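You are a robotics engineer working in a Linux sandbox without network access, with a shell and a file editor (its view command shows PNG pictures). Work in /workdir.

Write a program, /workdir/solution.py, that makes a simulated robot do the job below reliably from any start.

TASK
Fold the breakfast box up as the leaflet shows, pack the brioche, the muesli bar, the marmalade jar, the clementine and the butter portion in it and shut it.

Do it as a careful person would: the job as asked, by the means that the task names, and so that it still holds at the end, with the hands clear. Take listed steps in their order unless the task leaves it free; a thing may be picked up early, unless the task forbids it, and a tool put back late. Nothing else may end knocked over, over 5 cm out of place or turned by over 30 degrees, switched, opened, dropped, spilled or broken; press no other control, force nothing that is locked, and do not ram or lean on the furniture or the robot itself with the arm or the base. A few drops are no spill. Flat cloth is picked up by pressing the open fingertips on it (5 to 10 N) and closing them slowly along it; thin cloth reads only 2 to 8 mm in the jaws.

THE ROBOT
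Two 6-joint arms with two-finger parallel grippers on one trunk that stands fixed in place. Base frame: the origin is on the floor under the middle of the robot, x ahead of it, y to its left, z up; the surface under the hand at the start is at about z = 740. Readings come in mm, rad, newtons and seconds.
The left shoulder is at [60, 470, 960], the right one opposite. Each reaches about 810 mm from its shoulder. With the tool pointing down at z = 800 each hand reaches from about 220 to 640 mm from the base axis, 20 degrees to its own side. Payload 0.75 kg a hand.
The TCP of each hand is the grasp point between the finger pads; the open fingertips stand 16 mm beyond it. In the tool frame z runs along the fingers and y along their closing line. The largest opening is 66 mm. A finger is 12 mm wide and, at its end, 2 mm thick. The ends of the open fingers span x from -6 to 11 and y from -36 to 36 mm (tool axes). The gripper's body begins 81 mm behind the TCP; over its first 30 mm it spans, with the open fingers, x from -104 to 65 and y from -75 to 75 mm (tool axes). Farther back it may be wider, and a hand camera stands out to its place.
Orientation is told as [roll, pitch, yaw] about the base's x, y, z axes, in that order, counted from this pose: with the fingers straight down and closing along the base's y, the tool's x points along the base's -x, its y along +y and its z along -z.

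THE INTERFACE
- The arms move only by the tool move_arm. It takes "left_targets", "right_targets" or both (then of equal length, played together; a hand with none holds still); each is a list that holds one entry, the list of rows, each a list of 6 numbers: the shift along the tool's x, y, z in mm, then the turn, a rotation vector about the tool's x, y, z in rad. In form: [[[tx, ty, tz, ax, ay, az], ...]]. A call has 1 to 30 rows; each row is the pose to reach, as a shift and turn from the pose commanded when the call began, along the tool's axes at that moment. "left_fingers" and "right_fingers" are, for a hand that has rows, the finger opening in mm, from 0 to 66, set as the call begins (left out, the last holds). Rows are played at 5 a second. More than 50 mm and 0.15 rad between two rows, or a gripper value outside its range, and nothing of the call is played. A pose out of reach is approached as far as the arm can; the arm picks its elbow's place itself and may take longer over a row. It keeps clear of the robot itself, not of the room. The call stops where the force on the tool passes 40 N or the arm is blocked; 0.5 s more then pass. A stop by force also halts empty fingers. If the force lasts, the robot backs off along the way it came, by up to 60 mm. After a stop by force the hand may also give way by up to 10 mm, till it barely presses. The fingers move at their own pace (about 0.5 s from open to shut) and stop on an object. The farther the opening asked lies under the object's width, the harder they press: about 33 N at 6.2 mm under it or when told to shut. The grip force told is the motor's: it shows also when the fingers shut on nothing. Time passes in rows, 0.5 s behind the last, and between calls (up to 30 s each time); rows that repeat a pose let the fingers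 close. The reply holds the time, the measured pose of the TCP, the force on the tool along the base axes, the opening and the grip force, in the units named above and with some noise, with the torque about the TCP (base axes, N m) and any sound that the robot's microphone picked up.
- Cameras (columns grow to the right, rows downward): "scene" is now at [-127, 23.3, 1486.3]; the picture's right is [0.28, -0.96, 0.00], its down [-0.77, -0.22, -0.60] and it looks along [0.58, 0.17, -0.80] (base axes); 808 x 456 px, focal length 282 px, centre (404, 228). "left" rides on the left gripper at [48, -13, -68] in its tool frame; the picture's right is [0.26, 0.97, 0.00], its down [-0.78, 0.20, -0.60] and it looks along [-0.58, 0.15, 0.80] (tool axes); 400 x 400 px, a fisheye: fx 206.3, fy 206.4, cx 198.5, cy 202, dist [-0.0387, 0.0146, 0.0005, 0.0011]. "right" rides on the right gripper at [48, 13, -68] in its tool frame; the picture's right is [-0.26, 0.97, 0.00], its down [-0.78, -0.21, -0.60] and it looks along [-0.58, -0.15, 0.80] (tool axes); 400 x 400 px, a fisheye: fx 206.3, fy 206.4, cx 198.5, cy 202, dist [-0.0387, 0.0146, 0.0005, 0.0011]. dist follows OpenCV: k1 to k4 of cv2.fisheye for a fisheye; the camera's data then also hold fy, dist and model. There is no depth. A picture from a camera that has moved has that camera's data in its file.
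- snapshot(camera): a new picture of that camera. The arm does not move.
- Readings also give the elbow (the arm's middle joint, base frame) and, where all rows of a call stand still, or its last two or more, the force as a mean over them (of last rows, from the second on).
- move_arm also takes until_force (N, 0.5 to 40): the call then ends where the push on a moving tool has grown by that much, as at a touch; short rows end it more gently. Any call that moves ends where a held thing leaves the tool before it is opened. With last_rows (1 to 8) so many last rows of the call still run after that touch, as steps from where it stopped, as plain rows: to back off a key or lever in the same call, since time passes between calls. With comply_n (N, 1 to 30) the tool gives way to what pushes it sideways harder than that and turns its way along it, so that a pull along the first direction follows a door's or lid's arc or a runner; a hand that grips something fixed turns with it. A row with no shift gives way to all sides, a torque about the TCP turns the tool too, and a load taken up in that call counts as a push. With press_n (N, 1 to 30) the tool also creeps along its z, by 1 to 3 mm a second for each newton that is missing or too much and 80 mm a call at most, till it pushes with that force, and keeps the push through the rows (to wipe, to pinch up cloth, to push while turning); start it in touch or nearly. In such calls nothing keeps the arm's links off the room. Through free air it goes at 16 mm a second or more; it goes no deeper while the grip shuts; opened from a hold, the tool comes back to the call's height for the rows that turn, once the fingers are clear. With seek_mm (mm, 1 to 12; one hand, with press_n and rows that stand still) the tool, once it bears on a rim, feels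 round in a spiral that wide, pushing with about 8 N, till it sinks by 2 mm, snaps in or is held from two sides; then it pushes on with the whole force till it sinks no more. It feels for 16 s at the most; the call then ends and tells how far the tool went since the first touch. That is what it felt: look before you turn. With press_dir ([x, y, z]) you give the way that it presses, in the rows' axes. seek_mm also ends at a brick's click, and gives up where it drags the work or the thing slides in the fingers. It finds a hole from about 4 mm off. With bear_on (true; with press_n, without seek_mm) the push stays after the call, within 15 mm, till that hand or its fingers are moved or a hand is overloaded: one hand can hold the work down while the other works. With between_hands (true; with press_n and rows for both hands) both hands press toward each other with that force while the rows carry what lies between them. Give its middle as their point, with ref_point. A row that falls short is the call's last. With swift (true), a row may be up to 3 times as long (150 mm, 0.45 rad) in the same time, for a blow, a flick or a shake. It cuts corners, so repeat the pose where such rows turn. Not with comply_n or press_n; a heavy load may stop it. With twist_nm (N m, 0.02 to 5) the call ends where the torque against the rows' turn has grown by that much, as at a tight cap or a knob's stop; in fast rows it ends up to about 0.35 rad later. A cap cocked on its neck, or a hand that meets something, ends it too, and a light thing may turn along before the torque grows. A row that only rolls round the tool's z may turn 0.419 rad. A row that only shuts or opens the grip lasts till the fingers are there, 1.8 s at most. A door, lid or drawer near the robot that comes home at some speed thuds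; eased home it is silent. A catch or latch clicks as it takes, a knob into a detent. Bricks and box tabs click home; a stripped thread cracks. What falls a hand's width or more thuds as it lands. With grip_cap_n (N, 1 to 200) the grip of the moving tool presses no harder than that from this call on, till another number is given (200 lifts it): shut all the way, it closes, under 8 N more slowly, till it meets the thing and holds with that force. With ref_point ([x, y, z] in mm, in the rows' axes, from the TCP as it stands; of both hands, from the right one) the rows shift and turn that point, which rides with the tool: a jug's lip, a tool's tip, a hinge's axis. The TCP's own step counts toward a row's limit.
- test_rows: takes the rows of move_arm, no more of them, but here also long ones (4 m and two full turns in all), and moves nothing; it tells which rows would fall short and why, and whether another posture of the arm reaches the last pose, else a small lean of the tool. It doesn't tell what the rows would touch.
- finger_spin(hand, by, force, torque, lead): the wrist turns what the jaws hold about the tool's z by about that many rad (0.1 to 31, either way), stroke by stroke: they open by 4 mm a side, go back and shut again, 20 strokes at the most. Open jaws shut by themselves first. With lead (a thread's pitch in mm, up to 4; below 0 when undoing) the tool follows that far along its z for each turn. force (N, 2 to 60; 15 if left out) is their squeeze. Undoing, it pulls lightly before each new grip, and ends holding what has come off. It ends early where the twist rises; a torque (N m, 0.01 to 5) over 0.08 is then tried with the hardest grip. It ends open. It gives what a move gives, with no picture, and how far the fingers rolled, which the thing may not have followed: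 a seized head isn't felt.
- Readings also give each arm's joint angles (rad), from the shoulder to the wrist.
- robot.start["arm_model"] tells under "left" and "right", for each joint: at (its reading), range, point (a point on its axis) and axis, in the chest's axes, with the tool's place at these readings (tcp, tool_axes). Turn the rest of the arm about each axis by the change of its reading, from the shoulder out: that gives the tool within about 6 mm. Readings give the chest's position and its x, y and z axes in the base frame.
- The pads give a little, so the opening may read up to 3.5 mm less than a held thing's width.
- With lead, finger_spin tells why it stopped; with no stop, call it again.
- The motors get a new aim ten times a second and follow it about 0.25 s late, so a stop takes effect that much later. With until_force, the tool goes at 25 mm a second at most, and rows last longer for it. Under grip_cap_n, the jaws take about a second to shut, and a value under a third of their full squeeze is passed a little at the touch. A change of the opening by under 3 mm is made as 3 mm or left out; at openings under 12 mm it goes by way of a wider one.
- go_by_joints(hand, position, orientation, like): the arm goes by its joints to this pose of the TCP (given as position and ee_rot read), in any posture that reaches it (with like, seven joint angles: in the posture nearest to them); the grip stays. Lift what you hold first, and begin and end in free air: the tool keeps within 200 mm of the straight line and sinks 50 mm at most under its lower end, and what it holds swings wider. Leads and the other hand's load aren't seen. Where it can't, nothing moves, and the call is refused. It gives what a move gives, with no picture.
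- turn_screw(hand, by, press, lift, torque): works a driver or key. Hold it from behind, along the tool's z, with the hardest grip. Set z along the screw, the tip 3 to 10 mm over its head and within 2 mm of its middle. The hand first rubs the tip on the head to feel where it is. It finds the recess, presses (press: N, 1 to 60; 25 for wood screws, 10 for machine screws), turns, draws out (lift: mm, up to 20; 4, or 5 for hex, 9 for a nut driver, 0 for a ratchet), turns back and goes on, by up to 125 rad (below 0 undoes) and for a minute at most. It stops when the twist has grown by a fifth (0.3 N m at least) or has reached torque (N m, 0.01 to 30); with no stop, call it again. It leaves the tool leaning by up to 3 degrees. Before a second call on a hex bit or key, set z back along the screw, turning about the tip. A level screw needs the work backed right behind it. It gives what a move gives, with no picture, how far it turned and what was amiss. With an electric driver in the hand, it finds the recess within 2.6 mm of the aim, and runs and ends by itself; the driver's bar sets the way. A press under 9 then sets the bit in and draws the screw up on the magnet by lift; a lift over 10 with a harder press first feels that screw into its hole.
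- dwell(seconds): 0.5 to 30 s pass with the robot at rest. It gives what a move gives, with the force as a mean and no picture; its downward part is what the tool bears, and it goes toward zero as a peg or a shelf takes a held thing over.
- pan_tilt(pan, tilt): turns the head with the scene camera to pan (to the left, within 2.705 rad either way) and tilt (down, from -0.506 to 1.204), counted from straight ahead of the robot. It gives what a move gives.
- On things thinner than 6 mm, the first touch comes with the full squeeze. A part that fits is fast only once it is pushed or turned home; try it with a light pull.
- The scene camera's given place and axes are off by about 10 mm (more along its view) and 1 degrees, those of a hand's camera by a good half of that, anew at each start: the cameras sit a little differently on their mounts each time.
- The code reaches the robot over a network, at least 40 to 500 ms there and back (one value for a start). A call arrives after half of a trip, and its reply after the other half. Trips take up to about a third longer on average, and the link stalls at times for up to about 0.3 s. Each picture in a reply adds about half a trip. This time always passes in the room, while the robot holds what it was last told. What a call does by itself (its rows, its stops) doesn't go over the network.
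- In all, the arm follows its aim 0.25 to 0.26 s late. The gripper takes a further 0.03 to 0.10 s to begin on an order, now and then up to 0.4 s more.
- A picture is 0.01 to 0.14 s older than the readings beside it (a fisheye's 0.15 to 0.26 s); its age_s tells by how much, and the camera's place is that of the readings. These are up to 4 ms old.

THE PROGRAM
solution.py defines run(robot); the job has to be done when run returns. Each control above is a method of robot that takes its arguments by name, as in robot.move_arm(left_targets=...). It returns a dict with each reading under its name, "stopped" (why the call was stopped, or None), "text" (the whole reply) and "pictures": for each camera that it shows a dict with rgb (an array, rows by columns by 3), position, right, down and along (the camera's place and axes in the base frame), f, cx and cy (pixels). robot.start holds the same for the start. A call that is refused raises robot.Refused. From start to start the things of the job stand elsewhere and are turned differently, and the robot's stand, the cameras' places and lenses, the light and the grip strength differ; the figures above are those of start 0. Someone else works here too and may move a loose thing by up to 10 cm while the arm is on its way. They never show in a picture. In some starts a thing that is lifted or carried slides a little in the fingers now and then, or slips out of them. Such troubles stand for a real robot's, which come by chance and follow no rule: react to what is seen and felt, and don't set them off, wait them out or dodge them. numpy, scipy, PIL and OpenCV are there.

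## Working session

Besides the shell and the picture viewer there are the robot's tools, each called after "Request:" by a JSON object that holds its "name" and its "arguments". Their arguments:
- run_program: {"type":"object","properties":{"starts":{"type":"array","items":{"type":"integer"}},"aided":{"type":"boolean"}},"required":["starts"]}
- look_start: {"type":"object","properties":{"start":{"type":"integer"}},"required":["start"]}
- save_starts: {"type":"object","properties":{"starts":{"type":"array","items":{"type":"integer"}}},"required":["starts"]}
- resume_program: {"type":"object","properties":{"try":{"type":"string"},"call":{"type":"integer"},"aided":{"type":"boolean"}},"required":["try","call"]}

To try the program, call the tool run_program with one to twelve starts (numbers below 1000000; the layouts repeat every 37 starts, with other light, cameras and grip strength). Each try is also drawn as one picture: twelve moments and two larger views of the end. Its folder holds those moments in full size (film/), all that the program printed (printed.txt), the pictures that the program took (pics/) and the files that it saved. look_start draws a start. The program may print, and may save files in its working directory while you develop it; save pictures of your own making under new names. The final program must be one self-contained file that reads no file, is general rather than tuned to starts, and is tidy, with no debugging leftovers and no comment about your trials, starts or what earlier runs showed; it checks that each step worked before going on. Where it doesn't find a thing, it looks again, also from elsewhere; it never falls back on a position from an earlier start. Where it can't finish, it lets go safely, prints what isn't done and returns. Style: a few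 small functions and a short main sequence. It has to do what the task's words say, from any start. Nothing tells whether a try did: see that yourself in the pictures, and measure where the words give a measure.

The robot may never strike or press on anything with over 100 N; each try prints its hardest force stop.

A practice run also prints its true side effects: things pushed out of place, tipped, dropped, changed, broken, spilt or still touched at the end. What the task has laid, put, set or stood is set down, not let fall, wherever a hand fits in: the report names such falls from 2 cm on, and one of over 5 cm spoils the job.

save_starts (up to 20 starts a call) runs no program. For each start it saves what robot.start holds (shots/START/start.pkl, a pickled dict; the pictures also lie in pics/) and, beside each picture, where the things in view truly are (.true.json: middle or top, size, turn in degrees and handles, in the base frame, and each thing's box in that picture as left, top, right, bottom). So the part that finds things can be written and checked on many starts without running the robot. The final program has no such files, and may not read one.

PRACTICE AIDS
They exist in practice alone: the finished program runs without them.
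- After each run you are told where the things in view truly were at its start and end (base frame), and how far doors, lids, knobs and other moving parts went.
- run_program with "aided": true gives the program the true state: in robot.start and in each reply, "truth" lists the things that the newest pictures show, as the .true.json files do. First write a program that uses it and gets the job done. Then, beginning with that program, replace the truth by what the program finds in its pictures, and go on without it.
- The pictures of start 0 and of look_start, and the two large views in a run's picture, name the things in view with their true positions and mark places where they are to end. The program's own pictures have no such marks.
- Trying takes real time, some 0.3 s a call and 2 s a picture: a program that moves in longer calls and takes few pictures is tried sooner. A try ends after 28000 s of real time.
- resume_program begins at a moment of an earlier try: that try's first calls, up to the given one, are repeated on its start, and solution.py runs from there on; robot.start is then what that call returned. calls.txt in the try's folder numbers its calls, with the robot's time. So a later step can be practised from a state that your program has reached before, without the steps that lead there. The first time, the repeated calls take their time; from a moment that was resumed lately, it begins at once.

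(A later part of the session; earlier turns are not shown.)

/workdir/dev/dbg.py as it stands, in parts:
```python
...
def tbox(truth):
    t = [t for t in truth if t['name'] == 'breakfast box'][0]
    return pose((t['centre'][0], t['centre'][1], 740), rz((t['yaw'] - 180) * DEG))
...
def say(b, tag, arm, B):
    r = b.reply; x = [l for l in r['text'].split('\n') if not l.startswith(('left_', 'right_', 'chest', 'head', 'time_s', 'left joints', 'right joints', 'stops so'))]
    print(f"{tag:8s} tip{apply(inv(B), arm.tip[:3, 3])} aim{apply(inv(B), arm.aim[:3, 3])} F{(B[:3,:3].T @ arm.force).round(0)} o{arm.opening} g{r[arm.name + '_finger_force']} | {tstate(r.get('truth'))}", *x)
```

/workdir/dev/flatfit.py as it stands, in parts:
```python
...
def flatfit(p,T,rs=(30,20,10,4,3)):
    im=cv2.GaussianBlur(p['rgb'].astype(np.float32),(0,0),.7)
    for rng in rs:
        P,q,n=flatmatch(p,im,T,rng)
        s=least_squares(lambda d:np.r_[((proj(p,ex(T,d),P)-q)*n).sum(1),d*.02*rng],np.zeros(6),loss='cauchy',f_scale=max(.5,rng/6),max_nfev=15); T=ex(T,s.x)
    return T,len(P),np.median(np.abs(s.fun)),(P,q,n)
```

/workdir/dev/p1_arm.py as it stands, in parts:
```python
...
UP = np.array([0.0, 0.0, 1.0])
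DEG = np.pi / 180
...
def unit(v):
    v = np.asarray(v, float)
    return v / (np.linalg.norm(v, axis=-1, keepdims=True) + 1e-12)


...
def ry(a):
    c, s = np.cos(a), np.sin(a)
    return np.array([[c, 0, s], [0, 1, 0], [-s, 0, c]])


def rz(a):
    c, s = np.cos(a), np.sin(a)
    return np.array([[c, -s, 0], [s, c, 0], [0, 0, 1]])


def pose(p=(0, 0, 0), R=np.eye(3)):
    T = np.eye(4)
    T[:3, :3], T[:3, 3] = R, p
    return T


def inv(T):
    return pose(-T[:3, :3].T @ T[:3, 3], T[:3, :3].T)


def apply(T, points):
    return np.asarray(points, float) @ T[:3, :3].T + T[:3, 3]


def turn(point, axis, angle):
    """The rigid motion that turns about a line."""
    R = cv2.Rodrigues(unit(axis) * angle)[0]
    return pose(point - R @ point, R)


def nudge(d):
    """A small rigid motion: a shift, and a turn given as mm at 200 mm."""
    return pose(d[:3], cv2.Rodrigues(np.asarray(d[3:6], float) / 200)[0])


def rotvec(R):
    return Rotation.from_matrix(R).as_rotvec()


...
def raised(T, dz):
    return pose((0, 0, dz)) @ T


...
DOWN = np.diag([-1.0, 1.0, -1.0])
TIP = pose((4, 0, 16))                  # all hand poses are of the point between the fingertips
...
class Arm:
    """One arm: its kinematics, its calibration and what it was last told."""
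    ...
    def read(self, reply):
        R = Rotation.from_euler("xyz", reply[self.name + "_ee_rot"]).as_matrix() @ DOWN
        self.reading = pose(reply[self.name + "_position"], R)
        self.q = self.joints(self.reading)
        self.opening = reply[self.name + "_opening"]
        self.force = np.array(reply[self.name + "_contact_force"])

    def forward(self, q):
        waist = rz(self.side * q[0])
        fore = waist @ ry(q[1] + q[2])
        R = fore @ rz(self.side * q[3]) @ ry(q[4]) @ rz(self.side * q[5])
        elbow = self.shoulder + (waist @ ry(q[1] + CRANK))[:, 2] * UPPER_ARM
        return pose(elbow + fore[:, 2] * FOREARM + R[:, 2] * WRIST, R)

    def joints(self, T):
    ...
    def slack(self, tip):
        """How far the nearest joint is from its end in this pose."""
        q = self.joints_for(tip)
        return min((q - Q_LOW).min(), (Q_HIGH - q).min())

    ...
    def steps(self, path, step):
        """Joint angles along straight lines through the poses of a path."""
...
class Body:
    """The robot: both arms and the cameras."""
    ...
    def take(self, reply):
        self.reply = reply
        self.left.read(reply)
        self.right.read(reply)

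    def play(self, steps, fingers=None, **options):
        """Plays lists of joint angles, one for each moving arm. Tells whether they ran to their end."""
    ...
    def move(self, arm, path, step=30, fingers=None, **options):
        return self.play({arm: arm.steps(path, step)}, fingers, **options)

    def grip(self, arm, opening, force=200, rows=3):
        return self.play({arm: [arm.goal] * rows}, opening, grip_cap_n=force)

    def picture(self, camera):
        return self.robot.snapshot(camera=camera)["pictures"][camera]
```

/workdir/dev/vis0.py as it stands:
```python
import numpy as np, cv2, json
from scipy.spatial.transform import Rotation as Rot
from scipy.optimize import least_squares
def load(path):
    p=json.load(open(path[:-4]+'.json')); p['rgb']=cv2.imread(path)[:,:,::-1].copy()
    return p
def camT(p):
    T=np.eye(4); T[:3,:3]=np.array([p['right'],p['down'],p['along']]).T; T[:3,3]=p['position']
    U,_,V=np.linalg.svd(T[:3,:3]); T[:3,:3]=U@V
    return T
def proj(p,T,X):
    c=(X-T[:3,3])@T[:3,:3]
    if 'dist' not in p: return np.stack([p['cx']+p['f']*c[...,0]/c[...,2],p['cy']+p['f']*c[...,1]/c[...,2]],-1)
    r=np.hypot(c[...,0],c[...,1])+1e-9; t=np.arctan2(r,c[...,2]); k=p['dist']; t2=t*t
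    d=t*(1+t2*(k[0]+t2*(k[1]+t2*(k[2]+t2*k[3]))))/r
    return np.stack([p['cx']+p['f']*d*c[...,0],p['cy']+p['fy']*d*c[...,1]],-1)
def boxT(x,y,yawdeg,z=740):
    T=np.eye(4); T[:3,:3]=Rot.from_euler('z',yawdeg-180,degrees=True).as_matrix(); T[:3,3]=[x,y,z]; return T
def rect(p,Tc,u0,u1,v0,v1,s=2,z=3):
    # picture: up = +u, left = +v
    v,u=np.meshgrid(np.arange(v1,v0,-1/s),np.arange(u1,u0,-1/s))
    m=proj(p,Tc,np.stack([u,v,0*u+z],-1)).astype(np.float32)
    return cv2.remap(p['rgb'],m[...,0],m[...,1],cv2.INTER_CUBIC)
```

Request:
{"name": "run_program", "arguments": {"starts": [12], "aided": true}}

```text
start 12: the program ran to its end; ended at 96 s after 28 calls; force stops 0; side effects: none; picture: runs/009_start12/film.png
truly, at the start (base frame, mm): breakfast box middle [323.0, -70.0, 741.0], turned -174.0 degrees; brioche middle [386.0, 334.0, 757.0], turned -118.0 degrees; breakfast box inside top [323.0, -72.0, 743.0], turned -174.0 degrees; muesli bar middle [596.0, 299.0, 749.0], turned 87.0 degrees; marmalade jar middle [608.0, 126.0, 760.0], turned 90.0 degrees; clementine middle [518.0, 130.0, 759.0], turned 10.0 degrees; butter portion middle [489.0, 202.0, 748.0], turned 21.0 degrees; breakfast box back wall middle [337.0, -195.0, 741.0], turned to -0.0 degrees (shut 90.0, open 0.0); breakfast box left side middle [453.0, -56.0, 741.0], turned to 0.0 degrees (shut 90.0, open 0.0); breakfast box front wall middle [309.0, 55.0, 741.0], turned to -0.0 degrees (shut 90.0, open 0.0); breakfast box right side middle [193.0, -85.0, 741.0], turned to 0.0 degrees (shut 90.0, open 0.0); breakfast box left back ear middle [466.0, -178.0, 741.0], turned to 0.0 degrees (shut 90.0, open 0.0); breakfast box wall top middle [305.0, 87.0, 741.0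], turned to -0.0 degrees (shut 90.0, open 0.0); breakfast box left front ear middle [439.0, 66.0, 741.0], turned to -0.0 degrees (shut 90.0, open 0.0); breakfast box right back ear middle [206.0, -207.0, 741.0], turned to 0.0 degrees (shut 90.0, open 0.0); breakfast box right front ear middle [180.0, 37.0, 741.0], turned to -0.0 degrees (shut 90.0, open 0.0)
truly, at the end (base frame, mm): breakfast box middle [311.0, -77.0, 742.0], turned -173.0 degrees; brioche middle [386.0, 334.0, 757.0], turned -118.0 degrees; breakfast box inside top [312.0, -79.0, 743.0], turned -173.0 degrees; muesli bar middle [596.0, 299.0, 749.0], turned 87.0 degrees; marmalade jar middle [608.0, 126.0, 760.0], turned 90.0 degrees; clementine middle [518.0, 130.0, 759.0], turned 10.0 degrees; butter portion middle [489.0, 202.0, 748.0], turned 21.0 degrees; breakfast box left side middle [441.0, -62.0, 742.0], turned to 0.1 degrees (shut 90.0, open 0.0); breakfast box left back ear middle [455.0, -184.0, 742.0], turned to 0.1 degrees (shut 90.0, open 0.0); breakfast box left front ear middle [427.0, 59.0, 742.0], turned to 0.0 degrees (shut 90.0, open 0.0); breakfast box back wall middle [326.0, -202.0, 741.0], turned to -0.0 degrees (shut 90.0, open 0.0); breakfast box front wall middle [297.0, 48.0, 742.0], turned to 0.0 degrees (shut 90.0, open 0.0); breakfast box wall top middle [293.0, 80.0, 742.0], turned to -0.0 degrees (shut 90.0, open 0.0); breakfast box left lid wing middle [459.0, -312.0, 742.0], turned to 0.0 degrees (shut 90.0, open 0.0); breakfast box inner wall middle [290.0, 111.0, 742.0], turned to -0.0 degrees (shut 90.0, open 0.0); breakfast box right side middle [182.0, -92.0, 742.0], turned to 0.0 degrees (shut 90.0, open 0.0)
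truly, parts that move: breakfast box back wall turns from 90 (shut) to 0 (open) degrees: -0 at the start, -0 to -0 on the way, -0 at the end; breakfast box left side turns from 90 (shut) to 0 (open) degrees: 0 at the start, 0 to 8.1 on the way, 0.1 at the end; breakfast box front wall turns from 90 (shut) to 0 (open) degrees: -0 at the start, -0 to -0 on the way, 0 at the end; breakfast box right side turns from 90 (shut) to 0 (open) degrees: 0 at the start, 0 to 0 on the way, 0 at the end; breakfast box left back ear turns from 90 (shut) to 0 (open) degrees: 0 at the start, 0 to 0.1 on the way, 0.1 at the end; breakfast box wall top turns from 90 (shut) to 0 (open) degrees: -0 at the start, -0 to -0 on the way, -0 at the end; breakfast box left front ear turns from 90 (shut) to 0 (open) degrees: -0 at the start, -0 to -0 on the way, 0 at the end; breakfast box right back ear turns from 90 (shut) to 0 (open) degrees: 0 at the start, 0 to 0 on the way, 0 at the end
above    tip[128.7 -19.3  12.1] aim[132.5 -20.   13.5] F[-3. -2.  2.] o65.9 g0.1 | box[323, -70, 741] 6 t0 
down     tip[129.7 -18.7   4.4] aim[132.5 -20.   -1.5] F[-16. -12.  18.] o64.2 g0.0 | box[323, -70, 741] 6 t0 
pinch    tip[133.  -18.    4.2] aim[132.5 -20.   -1.5] F[-7. -5. 10.] o56.5 g5.1 | box[324, -70, 741] 6 t0 
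roll5    tip[132.6 -18.1   8.1] aim[128.4 -20.    2.5] F[7. 4. 4.] o56.2 g3.7 | box[324, -70, 741] 6 t0 far=8 
roll15   tip[130.  -18.   11.8] aim[127.5 -20.    7.5] F[6. 3. 3.] o49.3 g0.0 | box[325, -69, 741] 6 t0 
roll25   tip[128.2 -17.7  15.8] aim[125.8 -20.   12.3] F[4. 3. 2.] o49.1 g0.0 | box[325, -69, 741] 6 t0 
roll40   tip[122.5 -18.2  21.1] aim[121.7 -20.   18.6] F[ 3.  2. -2.] o49.3 g0.1 | box[324, -69, 741] 6 t0 
open     tip[125.5 -18.6  26.1] aim[121.7 -20.   18.6] F[2. 1. 5.] o65.0 g0.1 | box[322, -70, 741] 6 t0 
up       tip[123.3 -19.9  26.3] aim[121.7 -20.   26.6] F[ 5.  3. -2.] o65.8 g0.0 | box[320, -72, 741] 6 t0 
level    tip[120.  -20.1  14.9] aim[120. -20.  15.] F[-7. -5.  2.] o65.9 g0.1 | box[316, -74, 742] 7 t0 
in       tip[100.  -20.   19.4] aim[101.5 -20.   25. ] F[ 7.  6. -3.] o65.9 g0.2 | box[316, -74, 742] 7 t0 
grip     tip[ 97.1 -20.2  19.3] aim[101.5 -20.   25. ] F[ 5.  3. -4.] o0.2 g0.1 | box[316, -74, 742] 7 t0 
over15   tip[ 93.4 -20.3  18.4] aim[ 95.4 -20.   24.2] F[ 7.  5. -4.] o0.2 g0.2 | box[316, -74, 742] 7 t0 
over30   tip[ 88.6 -20.1  17.5] aim[ 89.8 -20.   21.9] F[ 4.  6. -5.] o0.2 g0.0 | box[316, -74, 742] 7 t0 
over40   tip[ 86.1 -18.3  20. ] aim[ 86.4 -20.   19.5] F[1. 0. 2.] o0.2 g0.1 | box[316, -74, 742] 7 t0 
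open     tip[ 91.9 -19.1  26.8] aim[ 86.4 -20.   19.5] F[ 0. -1. 10.] o65.0 g0.1 | box[315, -74, 741] 7 t0 
up       tip[100.4 -21.4 100. ] aim[101.5 -20.  105. ] F[-0.  0. -4.] o65.8 g0.1 | box[311, -77, 742] 7 t0 
wait     tip[101.6 -22.3 100.4] aim[101.5 -20.  105. ] F[ 0. -0. -3.] o65.8 g0.0 | box[311, -77, 742] 7 t0 
wait     tip[101.6 -22.3 100.5] aim[101.5 -20.  105. ] F[-0.  0. -4.] o65.8 g0.0 | box[311, -77, 742] 7 t0 
wait     tip[101.7 -22.2 100.7] aim[101.5 -20.  105. ] F[-1.  0. -3.] o65.8 g0.1 | box[311, -77, 742] 7 t0
```

```bash
cd /workdir; cat > dev/e7.py <<'E'
def run(robot):
    b = Body(robot); L, R = b.left, b.right
    L.offsets = np.array([-33.9, 2.8, -8.7, 65.1, 43.9, 25]) / 1000; R.offsets = np.array([-6.0, -11.0, 14.8, 41.2, -30.7, -25]) / 1000
    B = tbox(robot.start['truth'])
    b.play({L: L.steps([pose((330, 450, 1000), DOWN)], 35), R: R.steps([pose((250, -700, 1050), DOWN)], 35)})
    robot.pan_tilt(pan=-0.35, tilt=0.95); b.picture('scene')
    b.move(R, [pose((400, -400, 900), DOWN)])
    def trial(name, edge, out, span, O, force, top, step):
        B = tbox(b.reply['truth']); out = np.array(out, float); print('---', name, force, top)
        piv = np.array([*edge, 3.]) - out * span; ax = np.cross(out, UP)
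        def at(a, o, dz=0): return B @ raised(turn(piv, ax, a * DEG) @ pose(piv + out * o / 2, O), dz)
        o = min(66, span + 10)
        b.move(R, [at(-2.6, o, 60), at(-2.6, o, 12)], fingers=o)
        b.move(R, [at(-2.6, o, -2)], step=4); say(b, 'down', R, B)
        b.grip(R, span - 15, force, rows=5); say(b, 'pinch', R, B)
        b.move(R, [at(a, o, -2) for a in np.linspace(0, top, 6)], step=step); say(b, 'roll', R, B)
        b.take(robot.dwell(seconds=2)); say(b, 'wait', R, B)
        b.move(R, [raised(R.aim, 3)] * 3 + [raised(R.aim, 70)], fingers=66); say(b, 'up', R, B)
    O = rz(90 * DEG) @ DOWN
    trial('farW', (147, -265), (1, 0, 0), 52, O, 5, 30, 5)
    trial('flap', (0, -387.8), (0, -1, 0), 52, DOWN, 12, 30, 5)
    trial('far', (159.6, -60), (1, 0, 0), 58, rz(90 * DEG) @ ry(-5 * DEG) @ DOWN, 12, 30, 5)
    trial('nearW', (-147, -265), (-1, 0, 0), 52, O, 8, 20, 5)
E
cat dev/p1_arm.py dev/dbg.py dev/e7.py > solution.py
```

```text
(no output)
```

Request:
{"name": "run_program", "arguments": {"starts": [12], "aided": true}}

```text
start 12: the program ran to its end; ended at 79 s after 28 calls; force stops 2, the hardest at 54 N; side effects: none; picture: runs/010_start12/film.png
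truly, at the start (base frame, mm): breakfast box middle [323.0, -70.0, 741.0], turned -174.0 degrees; brioche middle [386.0, 334.0, 757.0], turned -118.0 degrees; breakfast box inside top [323.0, -72.0, 743.0], turned -174.0 degrees; muesli bar middle [596.0, 299.0, 749.0], turned 87.0 degrees; marmalade jar middle [608.0, 126.0, 760.0], turned 90.0 degrees; clementine middle [518.0, 130.0, 759.0], turned 10.0 degrees; butter portion middle [489.0, 202.0, 748.0], turned 21.0 degrees; breakfast box back wall middle [337.0, -195.0, 741.0], turned to -0.0 degrees (shut 90.0, open 0.0); breakfast box left side middle [453.0, -56.0, 741.0], turned to 0.0 degrees (shut 90.0, open 0.0); breakfast box front wall middle [309.0, 55.0, 741.0], turned to -0.0 degrees (shut 90.0, open 0.0); breakfast box right side middle [193.0, -85.0, 741.0], turned to 0.0 degrees (shut 90.0, open 0.0); breakfast box left back ear middle [466.0, -178.0, 741.0], turned to 0.0 degrees (shut 90.0, open 0.0); breakfast box wall top middle [305.0, 87.0, 741.0], turned to -0.0 degrees (shut 90.0, open 0.0); breakfast box left front ear middle [439.0, 66.0, 741.0], turned to -0.0 degrees (shut 90.0, open 0.0); breakfast box right back ear middle [206.0, -207.0, 741.0], turned to 0.0 degrees (shut 90.0, open 0.0); breakfast box right front ear middle [180.0, 37.0, 741.0], turned to -0.0 degrees (shut 90.0, open 0.0)
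truly, at the end (base frame, mm): breakfast box middle [325.0, -65.0, 742.0], turned -177.0 degrees; brioche middle [386.0, 334.0, 757.0], turned -118.0 degrees; breakfast box inside top [325.0, -67.0, 743.0], turned -177.0 degrees; muesli bar middle [596.0, 299.0, 749.0], turned 87.0 degrees; marmalade jar middle [608.0, 126.0, 760.0], turned 90.0 degrees; clementine middle [518.0, 130.0, 759.0], turned 10.0 degrees; butter portion middle [489.0, 202.0, 748.0], turned 21.0 degrees; breakfast box right lid wing middle [220.0, -321.0, 742.0], turned to 0.0 degrees (shut 90.0, open 0.0); breakfast box lid middle [339.0, -311.0, 741.0], turned to -0.0 degrees (shut 90.0, open 0.0); breakfast box right back ear middle [202.0, -195.0, 742.0], turned to 0.0 degrees (shut 90.0, open 0.0); breakfast box lid flap middle [346.0, -426.0, 742.0], turned to 0.0 degrees (shut 90.0, open 0.0); breakfast box back wall middle [332.0, -190.0, 741.0], turned to -0.0 degrees (shut 90.0, open 0.0); breakfast box left lid wing middle [459.0, -307.0, 742.0], turned to 0.0 degrees (shut 90.0, open 0.0); breakfast box right side middle [194.0, -73.0, 742.0], turned to 0.0 degrees (shut 90.0, open 0.0); breakfast box left back ear middle [462.0, -179.0, 742.0], turned to 0.1 degrees (shut 90.0, open 0.0); name card middle [346.0, 697.0, 766.0], turned -89.0 degrees
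truly, parts that move: breakfast box back wall turns from 90 (shut) to 0 (open) degrees: -0 at the start, -0 to -0 on the way, -0 at the end; breakfast box left side turns from 90 (shut) to 0 (open) degrees: 0 at the start, 0 to 0 on the way, 0 at the end; breakfast box front wall turns from 90 (shut) to 0 (open) degrees: -0 at the start, -0 to -0 on the way, 0 at the end; breakfast box right side turns from 90 (shut) to 0 (open) degrees: 0 at the start, 0 to 0 on the way, 0 at the end; breakfast box left back ear turns from 90 (shut) to 0 (open) degrees: 0 at the start, 0 to 0.1 on the way, 0.1 at the end; breakfast box wall top turns from 90 (shut) to 0 (open) degrees: -0 at the start, -0 to -0 on the way, 0 at the end; breakfast box left front ear turns from 90 (shut) to 0 (open) degrees: -0 at the start, -0 to -0 on the way, 0 at the end; breakfast box right back ear turns from 90 (shut) to 0 (open) degrees: 0 at the start, 0 to 0 on the way, 0 at the end
l     tip[ 116.  -267.2   14. ] aim[ 121.8 -265.    16.5] F[ 6.  1. -0.] o37.4 g0.0 | box[321, -68, 742] 5 t0 
wait     tip[ 115.9 -267.    14. ] aim[ 121.8 -265.    16.5] F[ 6.  2. -1.] o37.4 g0.1 | box[321, -68, 742] 5 t0 
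up       tip[ 113.6 -267.2   80.7] aim[ 121.8 -265.    86.5] F[ 1. -1. -5.] o65.9 g0.1 | box[318, -66, 742] 3 t0 
--- flap 12 30
down     tip[  -6.4 -370.7    2.6] aim[   0.  -366.8   -0.4] F[-8. -1. 34.] o63.0 g0.3 | box[318, -66, 742] 3 t0 
pinch    tip[  -6.6 -365.2    2.8] aim[  -6.6 -365.2    2.8] F[-0. -0.  6.] o52.6 g0.1 | box[318, -66, 742] 3 t0  stopped in row 1 (right hand): the force on the tool passed its limit at 42 N (the readings are from after the stop); the commanded pose is now the measured one
roll     tip[  -0.9 -362.9   17.9] aim[   0.  -362.6   16.5] F[-8.  0. 12.] o51.8 g0.0 | box[323, -67, 742] 3 t0 
wait     tip[  -0.9 -363.    17.9] aim[   0.  -362.6   16.5] F[-7. -1. 12.] o52.0 g0.1 | box[323, -67, 742] 3 t0 
up       tip[  -1.4 -362.6   83.8] aim[  -0.  -362.6   86.5] F[-0. -1. -3.] o65.9 g0.1 | box[323, -65, 742] 3 t0 
--- far 12 30
down     tip[132.9 -63.8   3.3] aim[134.6 -60.   -0.5] F[-15. -11.  22.] o64.3 g0.0 | box[323, -65, 742] 3 t0 
pinch    tip[136.5 -63.1   3.3] aim[134.6 -60.   -0.5] F[-4. -4. 18.] o55.0 g9.9 | box[326, -65, 741] 4 t0 
roll     tip[131.3 -61.6  15.7] aim[130.2 -60.   17.5] F[2. 4. 2.] o43.2 g0.2 | box[329, -63, 741] 4 t0 
wait     tip[131.2 -61.4  15.9] aim[130.2 -60.   17.5] F[3. 4. 2.] o43.2 g0.1 | box[329, -63, 741] 4 t0 
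up       tip[129.3 -65.5  77.4] aim[130.2 -60.   87.5] F[-0. -1. -4.] o65.9 g0.1 | box[325, -65, 742] 3 t0 
--- nearW 8 20
down     tip[-112.4 -257.5   62.3] aim[-112.4 -257.5   62.3] F[ 2.  3. -0.] o62.1 g0.1 | box[325, -65, 742] 3 t0  right hand out of reach, approached as far as the arm can: row 1 (row 1: the arm would meet the robot's body; short by 7.0 mm and 0.017 rad)
pinch    tip[-112.8 -257.7   62.1] aim[-112.4 -257.5   62.3] F[ 1.  1. -1.] o38.2 g0.1 | box[325, -65, 742] 3 t0 
roll     tip[-117.5 -260.9   49.1] aim[-117.5 -260.9   49.1] F[1. 2. 3.] o38.2 g0.1 | box[325, -65, 742] 3 t0  right hand out of reach, approached as far as the arm can: row 4 (row 4: the arm would meet the robot's body; short by 9.0 mm and 0.017 rad)
wait     tip[-117.5 -261.    49.1] aim[-117.5 -260.9   49.1] F[-1.  2.  3.] o38.2 g0.1 | box[325, -65, 742] 3 t0 
up       tip[-119.1 -263.3  116.8] aim[-117.5 -260.9  119.1] F[-0. -1. -5.] o65.9 g0.1 | box[325, -65, 742] 3 t0
```

```bash
cd /workdir; head -4 runs/010_start12/printed.txt; python3 - <<'E'
import cv2,numpy as np,glob
fs=sorted(glob.glob('runs/008_start12/pics/*_right.png'))[1:4]
cv2.imwrite('view/a.png',np.hstack([cv2.resize((255*(cv2.imread(f)[90:260,80:330]/255.)**.6).astype(np.uint8)[::-1,::-1],None,fx=2.6,fy=2.6,interpolation=cv2.INTER_CUBIC) for f in fs]))
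E
```

```text
--- farW 5 30
down     tip[ 120.7 -267.     5.6] aim[ 126.  -265.    -0.4] F[-7. -2. 25.] o60.5 g0.0 | box[325, -69, 742] 6 t0 
pinch    tip[ 128.8 -266.5    4.7] aim[ 126.  -265.    -0.4] F[ 1. -1. 16.] o38.6 g1.7 | box[323, -69, 742] 6 t0 
roll     tip[ 116.  -267.2   14. ] aim[ 121.8 -265.    16.5] F[ 6.  1. -0.] o37.4 g0.0 | box[321, -68, 742] 5 t0 
```

View /workdir/view/a.png

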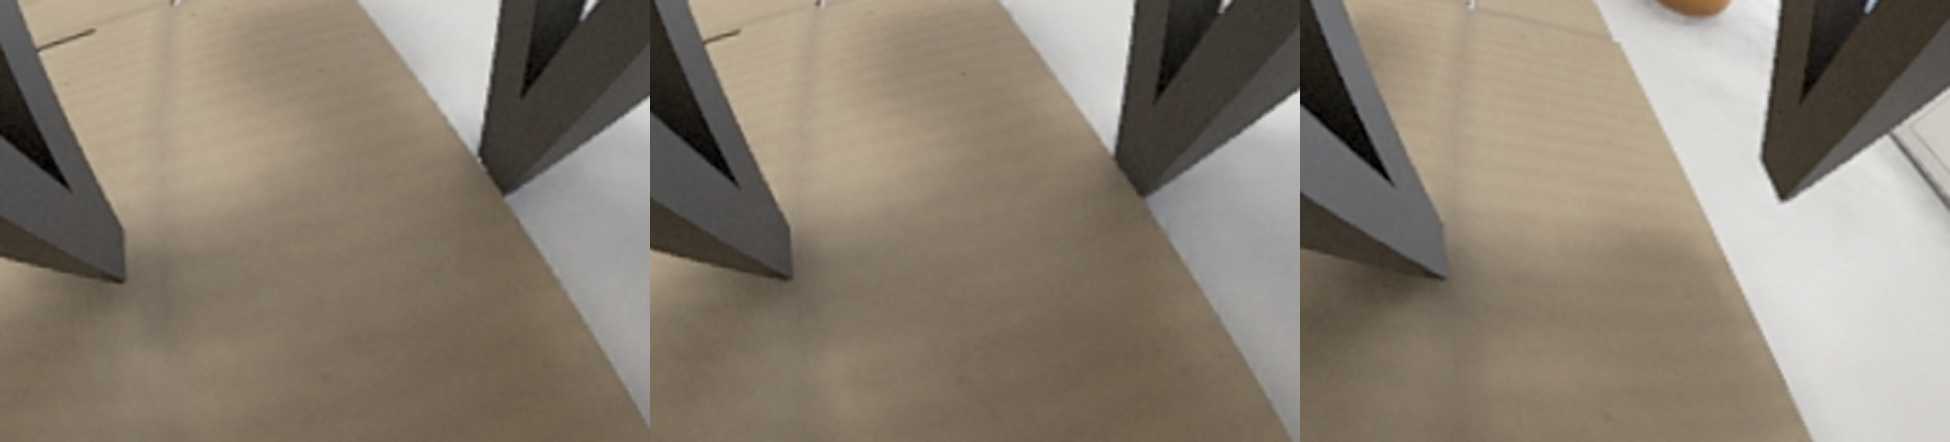

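```bash
cd /workdir; cat > dev/fingfit.py <<'E'
import sys; sys.path.insert(0,'dev')
from p1_arm import *; from vis0 import proj,camT
import pickle
np.set_printoptions(suppress=True,precision=2,linewidth=200)
M0={'left':pose([47,-13.3,-66.8],Rotation.from_matrix([[0.2548,-0.7764,-0.5764],[0.967,0.2041,0.1525],[0,-0.5963,0.8028]]).as_matrix()),
'right':pose([47,13.3,-67.9],Rotation.from_matrix([[-0.2566,-0.7757,-0.5766],[0.9665,-0.2055,-0.1536],[0,-0.5967,0.8025]]).as_matrix())}
groups=[]
for s in (12,26):
    log=pickle.load(open(f'runs/005_start{s}/log.pkl','rb'))
    for h in M0: groups.append((h,[(e['pic'],e['r'][h+'_opening']) for e in log if e['h']==h and e['tag']=='open' and e['r'][h+'_opening']>20]))
for s in range(37):
    d=pickle.load(open(f'shots/{s}/start.pkl','rb'))
    for h in M0: groups.append((h,[(d['pictures'][h],66)]))
X0=np.array([[8.2,.5,16.4],[22,20,-35],[0,0,15],[-24,6,-45],[8.2,0,16.4],[0,0,15.5]])
t=[np.linspace(.04,.75,14),np.linspace(.04,.9,18),np.linspace(.25,.75,3)]
def pts(X,o):
    P=[];D=[];I=[]
    for s in(-1,1):
        Y=(X+[0,o/2,0])*[1,s,1]
        for k in range(3):
            a,b=Y[2*k],Y[2*k+1]; P.append(a+t[k][:,None]*(b-a)); D.append(np.tile(unit(b-a)*s*(1 if k==0 else -1),(len(t[k]),1)))
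    return np.vstack(P),np.vstack(D)
def samp(im,q): return cv2.remap(im,q[...,0].astype(np.float32),q[...,1].astype(np.float32),cv2.INTER_LINEAR)
def nrm(p,M,P,D):
    a=proj(p,M,P); d=unit(proj(p,M,P+D)-a); return a,np.c_[d[:,1],-d[:,0]]
def gray(p): return cv2.GaussianBlur(p['rgb'].astype(np.float32).mean(-1),(0,0),.7)
def coarse(h,G,X):
    g=np.stack(np.meshgrid(*[np.arange(-12,12.1,1.5)]*3),-1).reshape(-1,3); sc=0
    for p,o in G:
        P,D=pts(X,o); a,n=nrm(p,M0[h],P,D); q=proj(p,M0[h],P[None]-g[:,None]); im=np.log(gray(p)+10)
        sc=sc+np.clip(samp(im,q+3*n)-samp(im,q-3*n),-.5,.6).mean(1)
    return np.r_[g[sc.argmax()],0,0,0]
def mount(h,z): return pose(M0[h][:3,3]+z[:3],nudge(z)[:3,:3]@M0[h][:3,:3])
def match(p,M,X,o,rng):
    P,D=pts(X,o); a,n=nrm(p,M,P,D); s=np.arange(-rng-1,rng+1.01,.125)
    c=samp(gray(p),a[:,None]+n[:,None]*s[:,None]); g=(c[:,16:]-c[:,:-16])*(c[:,:-16]<110); k=g.argmax(1)
    return (g.max(1)>15)&(k>0)&(k<g.shape[1]-1),a+n*s[8:-8][k][:,None],n
X=X0.copy(); Z=np.array([coarse(h,G,X) for h,G in groups])
for it,rng in enumerate([8,6,4,3,2,2]):
    MM=[[match(p,mount(h,z),X,o,rng) for p,o in G] for (h,G),z in zip(groups,Z)]
    def res(i,X,z):
        h,G=groups[i]
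        return np.concatenate([((proj(p,mount(h,z),pts(X,o)[0][ok])-q[ok])*n[ok]).sum(1) for (p,o),(ok,q,n) in zip(G,MM[i])]+[z*[.1,.1,.1,.3,.3,.3]])
    for _ in range(3):
        N=18+6*len(Z); H=np.zeros((N,N)); gr=np.zeros(N); allr=[]
        for i in range(len(Z)):
            v=np.r_[X.ravel(),Z[i]]; f=lambda v:res(i,v[:18].reshape(6,3),v[18:]); r=f(v); allr.append(r[:-6])
            J=np.array([(f(v+.01*e)-r)/.01 for e in np.eye(24)]).T; w=1/(1+(r/max(.5,rng/5))**2); w[-6:]=1
            ix=np.r_[0:18,18+6*i:24+6*i]; H[np.ix_(ix,ix)]+=J.T@(J*w[:,None]); gr[ix]+=J.T@(w*r)
        pw=np.array([.01,.01,5]*4+[5,.01,.01]*2); H[:18,:18]+=np.diag(pw); gr[:18]+=pw*(X-X0).ravel()
        d=-np.linalg.solve(H,gr); X=X+d[:18].reshape(6,3); Z=Z+d[18:].reshape(-1,6)
    print(it,np.median(np.abs(np.concatenate(allr))),min(map(len,allr)))
print(X); print(Z[:4]); print(Z[4::2].mean(0),Z[5::2].mean(0),Z[4:].std(0)); print(Z[4+24:4+26],Z[4+52:4+54])
print(np.array([np.median(np.abs(r)) for r in allr]))
E
time python3 dev/fingfit.py
```

```text
0 0.1628041994126032 62
1 0.15480520286673008 62
2 0.15179168235569898 63
3 0.14091249152891955 63
4 0.13639967827102784 62
5 0.1353401027918826 62
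[[  7.55   2.48  16.4 ]
 [ 17.93  24.41 -35.  ]
 [ -2.64   0.15  15.  ]
 [-24.44   6.15 -44.99]
 [  8.2    0.11  16.71]
 [  0.    -0.01  16.56]]
[[ 6.43 -1.05 -3.63 -0.57  1.6  -1.07]
 [-1.29 -6.2   7.33  1.42  0.71 -0.07]
 [-1.57  1.91  0.28 -1.56  0.17 -0.65]
 [ 3.31 -1.45 -6.29  0.66  0.64  2.2 ]]
[ 0.25  1.45 -1.08 -0.55  0.05 -0.45] [-0.24 -1.62  0.98 -0.52 -0.14 -0.01] [3.81 3.81 5.15 1.1  1.03 1.11]
[[ 6.6  -1.1  -3.56 -0.82  1.18 -1.  ]
 [-1.26 -6.46  7.4   1.05  0.51 -0.38]] [[-1.42  1.85  0.45 -1.32 -0.33 -0.8 ]
 [ 3.47 -1.63 -6.46  0.31  0.43  2.01]]
[0.14 0.15 0.13 0.13 0.13 0.1  0.2  0.13 0.13 0.12 0.18 0.12 0.15 0.14 0.14 0.14 0.15 0.13 0.13 0.14 0.13 0.14 0.15 0.13 0.14 0.11 0.11 0.11 0.18 0.14 0.18 0.12 0.14 0.15 0.15 0.12 0.12 0.13 0.14
 0.13 0.14 0.13 0.14 0.12 0.16 0.13 0.16 0.14 0.21 0.13 0.16 0.11 0.16 0.12 0.16 0.14 0.14 0.13 0.13 0.13 0.16 0.12 0.14 0.15 0.17 0.13 0.12 0.12 0.14 0.14 0.13 0.12 0.16 0.13 0.15 0.12 0.15 0.15]
real	0m8.581s
user	0m8.129s
sys	0m0.633s
```

```bash
cd /workdir
cat > dev/e_cal.py <<'E'
import sys,glob; sys.path.insert(0,'dev')
from flatfit import *; from p1_arm import *; import pickle
np.set_printoptions(suppress=True,precision=1,linewidth=200)
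M0={'left':pose([47,-13.3,-66.8],Rotation.from_matrix([[0.2548,-0.7764,-0.5764],[0.967,0.2041,0.1525],[0,-0.5963,0.8028]]).as_matrix()),
'right':pose([47,13.3,-67.9],Rotation.from_matrix([[-0.2566,-0.7757,-0.5766],[0.9665,-0.2055,-0.1536],[0,-0.5967,0.8025]]).as_matrix())}
def mount(h,z): z=np.array(z); return pose(M0[h][:3,3]+z[:3]+[.8,0,-.6],nudge(z)[:3,:3]@M0[h][:3,:3])
MT={(12,'left'):mount('left',[6.43,-1.05,-3.63,-.57,1.6,-1.07]),(12,'right'):mount('right',[-1.29,-6.2,7.33,1.42,.71,-.07]),(26,'left'):mount('left',[-1.57,1.91,.28,-1.56,.17,-.65]),(26,'right'):mount('right',[3.31,-1.45,-6.29,.66,.64,2.2])}
if __name__=='__main__':
  out=pickle.load(open('dev/armdata.pkl','rb'))
  for (s,h),E in out.items():
    A=Arm(h,pickle.load(open(f'shots/{s}/start.pkl','rb'))); Q=[A.joints(e['read']) for e in E]
    def res(z):
        r=[]
        for e,q in zip(E,Q):
            T=A.forward(q+z[:6]/1000)@TIP; X=e['cam']@inv(MT[s,h])@TIP
            r.append(np.r_[X[:3,3]-T[:3,3],rotvec(X[:3,:3]@T[:3,:3].T)*150])
        return np.ravel(r)
    o=least_squares(res,np.zeros(6),loss='soft_l1'); print(s,h,o.x.round(1).tolist(),o.fun.reshape(-1,6).mean(0),o.fun.reshape(-1,6).std(0))
  B=boxT(323,-70,-174)
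  for f,o in zip(sorted(glob.glob('runs/008_start12/pics/*_right.png'))[1:4],(64.2,58.2,56.8)):
    p=load(f); T=flatfit(p,inv(B)@camT(p))[0]@inv(MT[12,'right'])
    print(apply(T,[[x,s*o/2,16] for s in(-1,1) for x in(-2,9)]).ravel())
E
python3 dev/e_cal.py
```

```text
12 left [-33.8, -2.0, -6.0, 65.3, 43.7, -36.2] [ 0.7  0.4  0.  -0.6  1.4 -0.7] [1.6 1.6 0.6 1.  1.2 0.6]
12 right [-6.7, -14.1, 17.2, 44.0, -31.2, -35.6] [-0.4 -0.1  0.  -0.1 -0.4 -0.3] [0.7 1.1 0.8 0.5 0.4 0.3]
26 left [11.8, 12.7, -10.5, -54.2, 12.2, -47.0] [ 0.1 -0.3  0.   0.5 -0.2  0.2] [0.4 1.1 1.2 0.3 0.6 0.3]
26 right [-7.0, 1.6, -10.9, 19.2, 18.9, -8.0] [ 0.1 -0.1 -0.1  0.8  0.6  0.4] [0.5 0.5 0.8 0.4 0.3 0.2]
[160.4 -17.    3.2 160.2 -27.6   0.3  96.3 -16.9   6.8  96.1 -27.5   3.8]
[159.1 -17.2   3.8 159.  -27.8   0.8 100.9 -17.2   6.  100.8 -27.8   2.9]
[150.9 -14.   30.7 152.2 -24.7  28.1  99.7 -14.2   6.1 101.  -24.8   3.5]
```

```bash
cd /workdir; cat > dev/e8.py <<'E'
def run(robot):
    b = Body(robot); L, R = b.left, b.right
    L.offsets = np.array([-33.8, -2.0, -6.0, 65.3, 43.7, -36.2]) / 1000; R.offsets = np.array([-6.7, -14.1, 17.2, 44.0, -31.2, -35.6]) / 1000
    B = tbox(robot.start['truth'])
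    b.play({L: L.steps([pose((330, 450, 1000), DOWN)], 35), R: R.steps([pose((330, -500, 1000), DOWN)], 35)})
    robot.pan_tilt(pan=-0.15, tilt=0.95); b.picture('scene')
    OL = rz(90 * DEG) @ ry(10 * DEG) @ DOWN
    b.move(L, [B @ pose((-30, 30, 80), OL), B @ pose((-30, 30, 15), OL)]); b.move(L, [B @ pose((-30, 30, -2), OL)], step=5); say(b, 'hold', L, B)
    def at(u, z, lean): return B @ pose((u, -20, z), ry(lean * DEG) @ rz(-90 * DEG) @ ry(20 * DEG) @ DOWN) @ pose((5, -33, 0))
    print(R.slack(at(168, 0, 15)))
    b.move(R, [at(168, 70, 15), at(168, 10, 15)]); b.move(R, [at(168, -1, 15)], step=4); say(b, 'down', R, B)
    for u, z in ((162, -1), (157, -1), (155, 2), (154, 6), (153, 10), (150, 15), (140, 20), (125, 25), (110, 28), (101, 30), (90, 30)):
        b.move(R, [at(u, z, 15 if u > 120 else 5 if u > 105 else -10 if u > 95 else -25)], step=4); say(b, f'{u},{z}', R, B)
    b.picture('right')
    for u in (100, 110, 125):
        b.move(R, [at(u, 35, -10)], step=6); say(b, f'back{u}', R, B)
    b.move(R, [at(140, 35, 0), at(145, 90, 0)], step=10); say(b, 'up', R, B)
    for k in (2, 10, 30): b.take(robot.dwell(seconds=k)); say(b, 'wait', R, B)
E
cat dev/p1_arm.py dev/dbg.py dev/e8.py > solution.py
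```

```text
(no output)
```

Request:
{"name": "run_program", "arguments": {"starts": [12], "aided": true}}

```text
start 12: the program ran to its end; ended at 87 s after 26 calls; force stops 0; side effects: bb box is still touched; picture: runs/011_start12/film.png
truly, at the start (base frame, mm): breakfast box middle [323.0, -70.0, 741.0], turned -174.0 degrees; brioche middle [386.0, 334.0, 757.0], turned -118.0 degrees; breakfast box inside top [323.0, -72.0, 743.0], turned -174.0 degrees; muesli bar middle [596.0, 299.0, 749.0], turned 87.0 degrees; marmalade jar middle [608.0, 126.0, 760.0], turned 90.0 degrees; clementine middle [518.0, 130.0, 759.0], turned 10.0 degrees; butter portion middle [489.0, 202.0, 748.0], turned 21.0 degrees; breakfast box back wall middle [337.0, -195.0, 741.0], turned to -0.0 degrees (shut 90.0, open 0.0); breakfast box left side middle [453.0, -56.0, 741.0], turned to 0.0 degrees (shut 90.0, open 0.0); breakfast box front wall middle [309.0, 55.0, 741.0], turned to -0.0 degrees (shut 90.0, open 0.0); breakfast box right side middle [193.0, -85.0, 741.0], turned to 0.0 degrees (shut 90.0, open 0.0); breakfast box left back ear middle [466.0, -178.0, 741.0], turned to 0.0 degrees (shut 90.0, open 0.0); breakfast box wall top middle [305.0, 87.0, 741.0], turned to -0.0 degrees (shut 90.0, open 0.0); breakfast box left front ear middle [439.0, 66.0, 741.0], turned to -0.0 degrees (shut 90.0, open 0.0); breakfast box right back ear middle [206.0, -207.0, 741.0], turned to 0.0 degrees (shut 90.0, open 0.0); breakfast box right front ear middle [180.0, 37.0, 741.0], turned to -0.0 degrees (shut 90.0, open 0.0)
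truly, at the end (base frame, mm): breakfast box middle [314.0, -80.0, 741.0], turned -178.0 degrees; brioche middle [386.0, 334.0, 757.0], turned -118.0 degrees; breakfast box inside top [314.0, -82.0, 743.0], turned -178.0 degrees; muesli bar middle [596.0, 299.0, 749.0], turned 87.0 degrees; marmalade jar middle [608.0, 126.0, 760.0], turned 90.0 degrees; clementine middle [518.0, 130.0, 759.0], turned 10.0 degrees; butter portion middle [489.0, 202.0, 748.0], turned 21.0 degrees; breakfast box front wall middle [309.0, 46.0, 742.0], turned to 0.0 degrees (shut 90.0, open 0.0); breakfast box left side middle [445.0, -75.0, 742.0], turned to 0.0 degrees (shut 90.0, open 0.0); breakfast box right side middle [184.0, -85.0, 742.0], turned to 0.0 degrees (shut 90.0, open 0.0); breakfast box wall top middle [308.0, 78.0, 742.0], turned to -0.0 degrees (shut 90.0, open 0.0); breakfast box right front ear middle [179.0, 37.0, 742.0], turned to 0.0 degrees (shut 90.0, open 0.0); breakfast box left back ear middle [450.0, -197.0, 742.0], turned to 0.0 degrees (shut 90.0, open 0.0); breakfast box inner wall middle [307.0, 110.0, 742.0], turned to -0.0 degrees (shut 90.0, open 0.0); breakfast box left front ear middle [440.0, 48.0, 742.0], turned to 0.0 degrees (shut 90.0, open 0.0); breakfast box back wall middle [319.0, -206.0, 741.0], turned to 0.0 degrees (shut 90.0, open 0.0)
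truly, parts that move: breakfast box back wall turns from 90 (shut) to 0 (open) degrees: -0 at the start, -0 to -0 on the way, 0 at the end; breakfast box left side turns from 90 (shut) to 0 (open) degrees: 0 at the start, 0 to 9.7 on the way, 0 at the end; breakfast box front wall turns from 90 (shut) to 0 (open) degrees: -0 at the start, -0 to -0 on the way, 0 at the end; breakfast box right side turns from 90 (shut) to 0 (open) degrees: 0 at the start, 0 to 0 on the way, 0 at the end; breakfast box left back ear turns from 90 (shut) to 0 (open) degrees: 0 at the start, 0 to 0 on the way, 0 at the end; breakfast box wall top turns from 90 (shut) to 0 (open) degrees: -0 at the start, -0 to -0 on the way, -0 at the end; breakfast box left front ear turns from 90 (shut) to 0 (open) degrees: -0 at the start, -0 to -0 on the way, 0 at the end; breakfast box right back ear turns from 90 (shut) to 0 (open) degrees: 0 at the start, 0 to 0 on the way, 0 at the end
hold     tip[-29.7  30.6   3.9] aim[-30.  30.  -2.] F[-3. 11. 16.] o65.9 g0.1 | box[323, -71, 741] 6 t0 
0.17111738314961245
down     tip[134.  -11.6  14.1] aim[136.6 -15.3   9.2] F[-15. -11.  12.] o64.3 g0.0 | box[323, -72, 741] 6 t0 
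162,-1   tip[133.2 -11.9  13.7] aim[130.6 -15.3   9.2] F[8. 4. 6.] o65.4 g0.1 | box[323, -72, 741] 6 t0 
157,-1   tip[131.5 -12.7  13.6] aim[125.6 -15.3   9.2] F[13.  6.  1.] o65.9 g0.0 | box[323, -72, 741] 6 t0 
155,2    tip[129.4 -13.8  13.5] aim[123.6 -15.3  12.2] F[15.  7. -2.] o65.9 g0.1 | box[323, -72, 741] 6 t0 
154,6    tip[127.6 -16.9  13.9] aim[122.6 -15.3  16.2] F[14.  6. -5.] o65.9 g0.0 | box[322, -74, 741] 5 t0 
153,10   tip[126.5 -18.9  14.6] aim[121.6 -15.3  20.2] F[15.  6. -5.] o65.9 g0.0 | box[321, -75, 741] 5 t0 
150,15   tip[125.9 -19.4  18.1] aim[118.6 -15.3  25.2] F[14.  6. -7.] o65.9 g0.1 | box[321, -75, 741] 5 t0 far=4 
140,20   tip[120.  -27.   23.3] aim[108.6 -15.3  30.2] F[17.  5. -6.] o65.9 g0.4 | box[317, -78, 742] 3 t0 far=10 
125,25   tip[ 90.6 -11.9  28.3] aim[ 93.6 -15.3  35.2] F[ 9.  7. -3.] o65.9 g0.0 | box[314, -80, 741] 2 t0 
110,28   tip[ 76.6 -16.3  26. ] aim[ 77.3 -15.3  32.6] F[ 8.  5. -4.] o65.9 g0.0 | box[314, -80, 741] 2 t0 
101,30   tip[ 66.9 -15.7  21.4] aim[ 68.2 -15.3  26. ] F[ 7.  4. -5.] o65.9 g0.0 | box[314, -80, 741] 2 t0 
90,30    tip[ 61.2 -15.1  21.3] aim[ 59.4 -15.3  17.6] F[2. 3. 3.] o65.9 g0.1 | box[314, -80, 741] 2 t0 
back100  tip[ 67.8 -15.2  30.5] aim[ 67.2 -15.3  31. ] F[-5. -3.  1.] o65.9 g0.2 | box[314, -80, 741] 2 t0 
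back110  tip[ 77.3 -14.9  31.4] aim[ 77.2 -15.3  31. ] F[-5. -3.  2.] o65.9 g0.0 | box[314, -80, 741] 2 t0 
back125  tip[ 92.8 -15.6  31.3] aim[ 92.2 -15.3  31. ] F[-5. -4.  1.] o65.9 g0.1 | box[314, -80, 741] 2 t0 
up       tip[110.6 -16.   84.7] aim[112.  -15.3  91.7] F[-0.  1. -4.] o65.9 g0.0 | box[314, -80, 741] 2 t0 
wait     tip[110.5 -16.   85. ] aim[112.  -15.3  91.7] F[-0.  1. -4.] o65.9 g0.1 | box[314, -80, 741] 2 t0 
wait     tip[110.6 -16.   85.1] aim[112.  -15.3  91.7] F[-1. -0. -4.] o65.9 g0.1 | box[314, -80, 741] 2 t0 
wait     tip[110.6 -16.   85.2] aim[112.  -15.3  91.7] F[ 0. -0. -5.] o65.9 g0.0 | box[314, -80, 741] 2 t0
```

```bash
cd /workdir; python3 - <<'E'
s=open('dev/e8.py').read()
i=s.index("    def at(u")
s=s[:i].replace("(-30, 30,","(-60, 20,").replace("20, -2)","20, -6)")+'''    def at(u, z, lean): return B @ pose((u, -20, z), ry(lean * DEG) @ rz(-90 * DEG) @ ry(5 * DEG) @ DOWN) @ pose((5, -33, 0))
    def rep(tag):
        Bn = tbox(b.reply['truth']); f = apply(inv(Bn) @ R.tip, [-5, 33, 0]); a = [t['now'] for t in b.reply['truth'] if t['name'].endswith('left side')]
        print(tag, 'fing', f, 'ang %.1f r %.1f' % (np.degrees(np.arctan2(f[2] - 1.5, f[0] - 101.5)), np.hypot(f[2] - 1.5, f[0] - 101.5)), a, (B[:3, :3].T @ R.force).round(0), b.reply['stopped'] or '')
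    b.move(R, [at(168, 70, 0), at(168, 10, 0)]); b.move(R, [at(168, -3, 0)], step=4); rep('down')
    b.move(R, [at(155, -3, 0)], step=4); rep('in')
    for a in (0, 4, 8, 11, 14, 17, 20, 24, 28, 33, 40, 50, 60, 75, 90, 105, 120):
        r = 52 - a / 6
        b.move(R, [at(101.5 + r * np.cos(a * DEG), r * np.sin(a * DEG), min(0, 80 - a) * .7)], step=4); rep(a)
    b.picture('right')
    for u in (100, 110, 125):
        b.move(R, [at(u, 35, -10)], step=6); rep('back')
    b.move(R, [at(140, 35, 0), at(145, 90, 0)], step=10); rep('up')
    for k in (2, 10, 30): b.take(robot.dwell(seconds=k)); rep('wait')
'''
open('dev/e8.py','w').write(s)
E
cat dev/p1_arm.py dev/dbg.py dev/e8.py > solution.py
```

```text
(no output)
```

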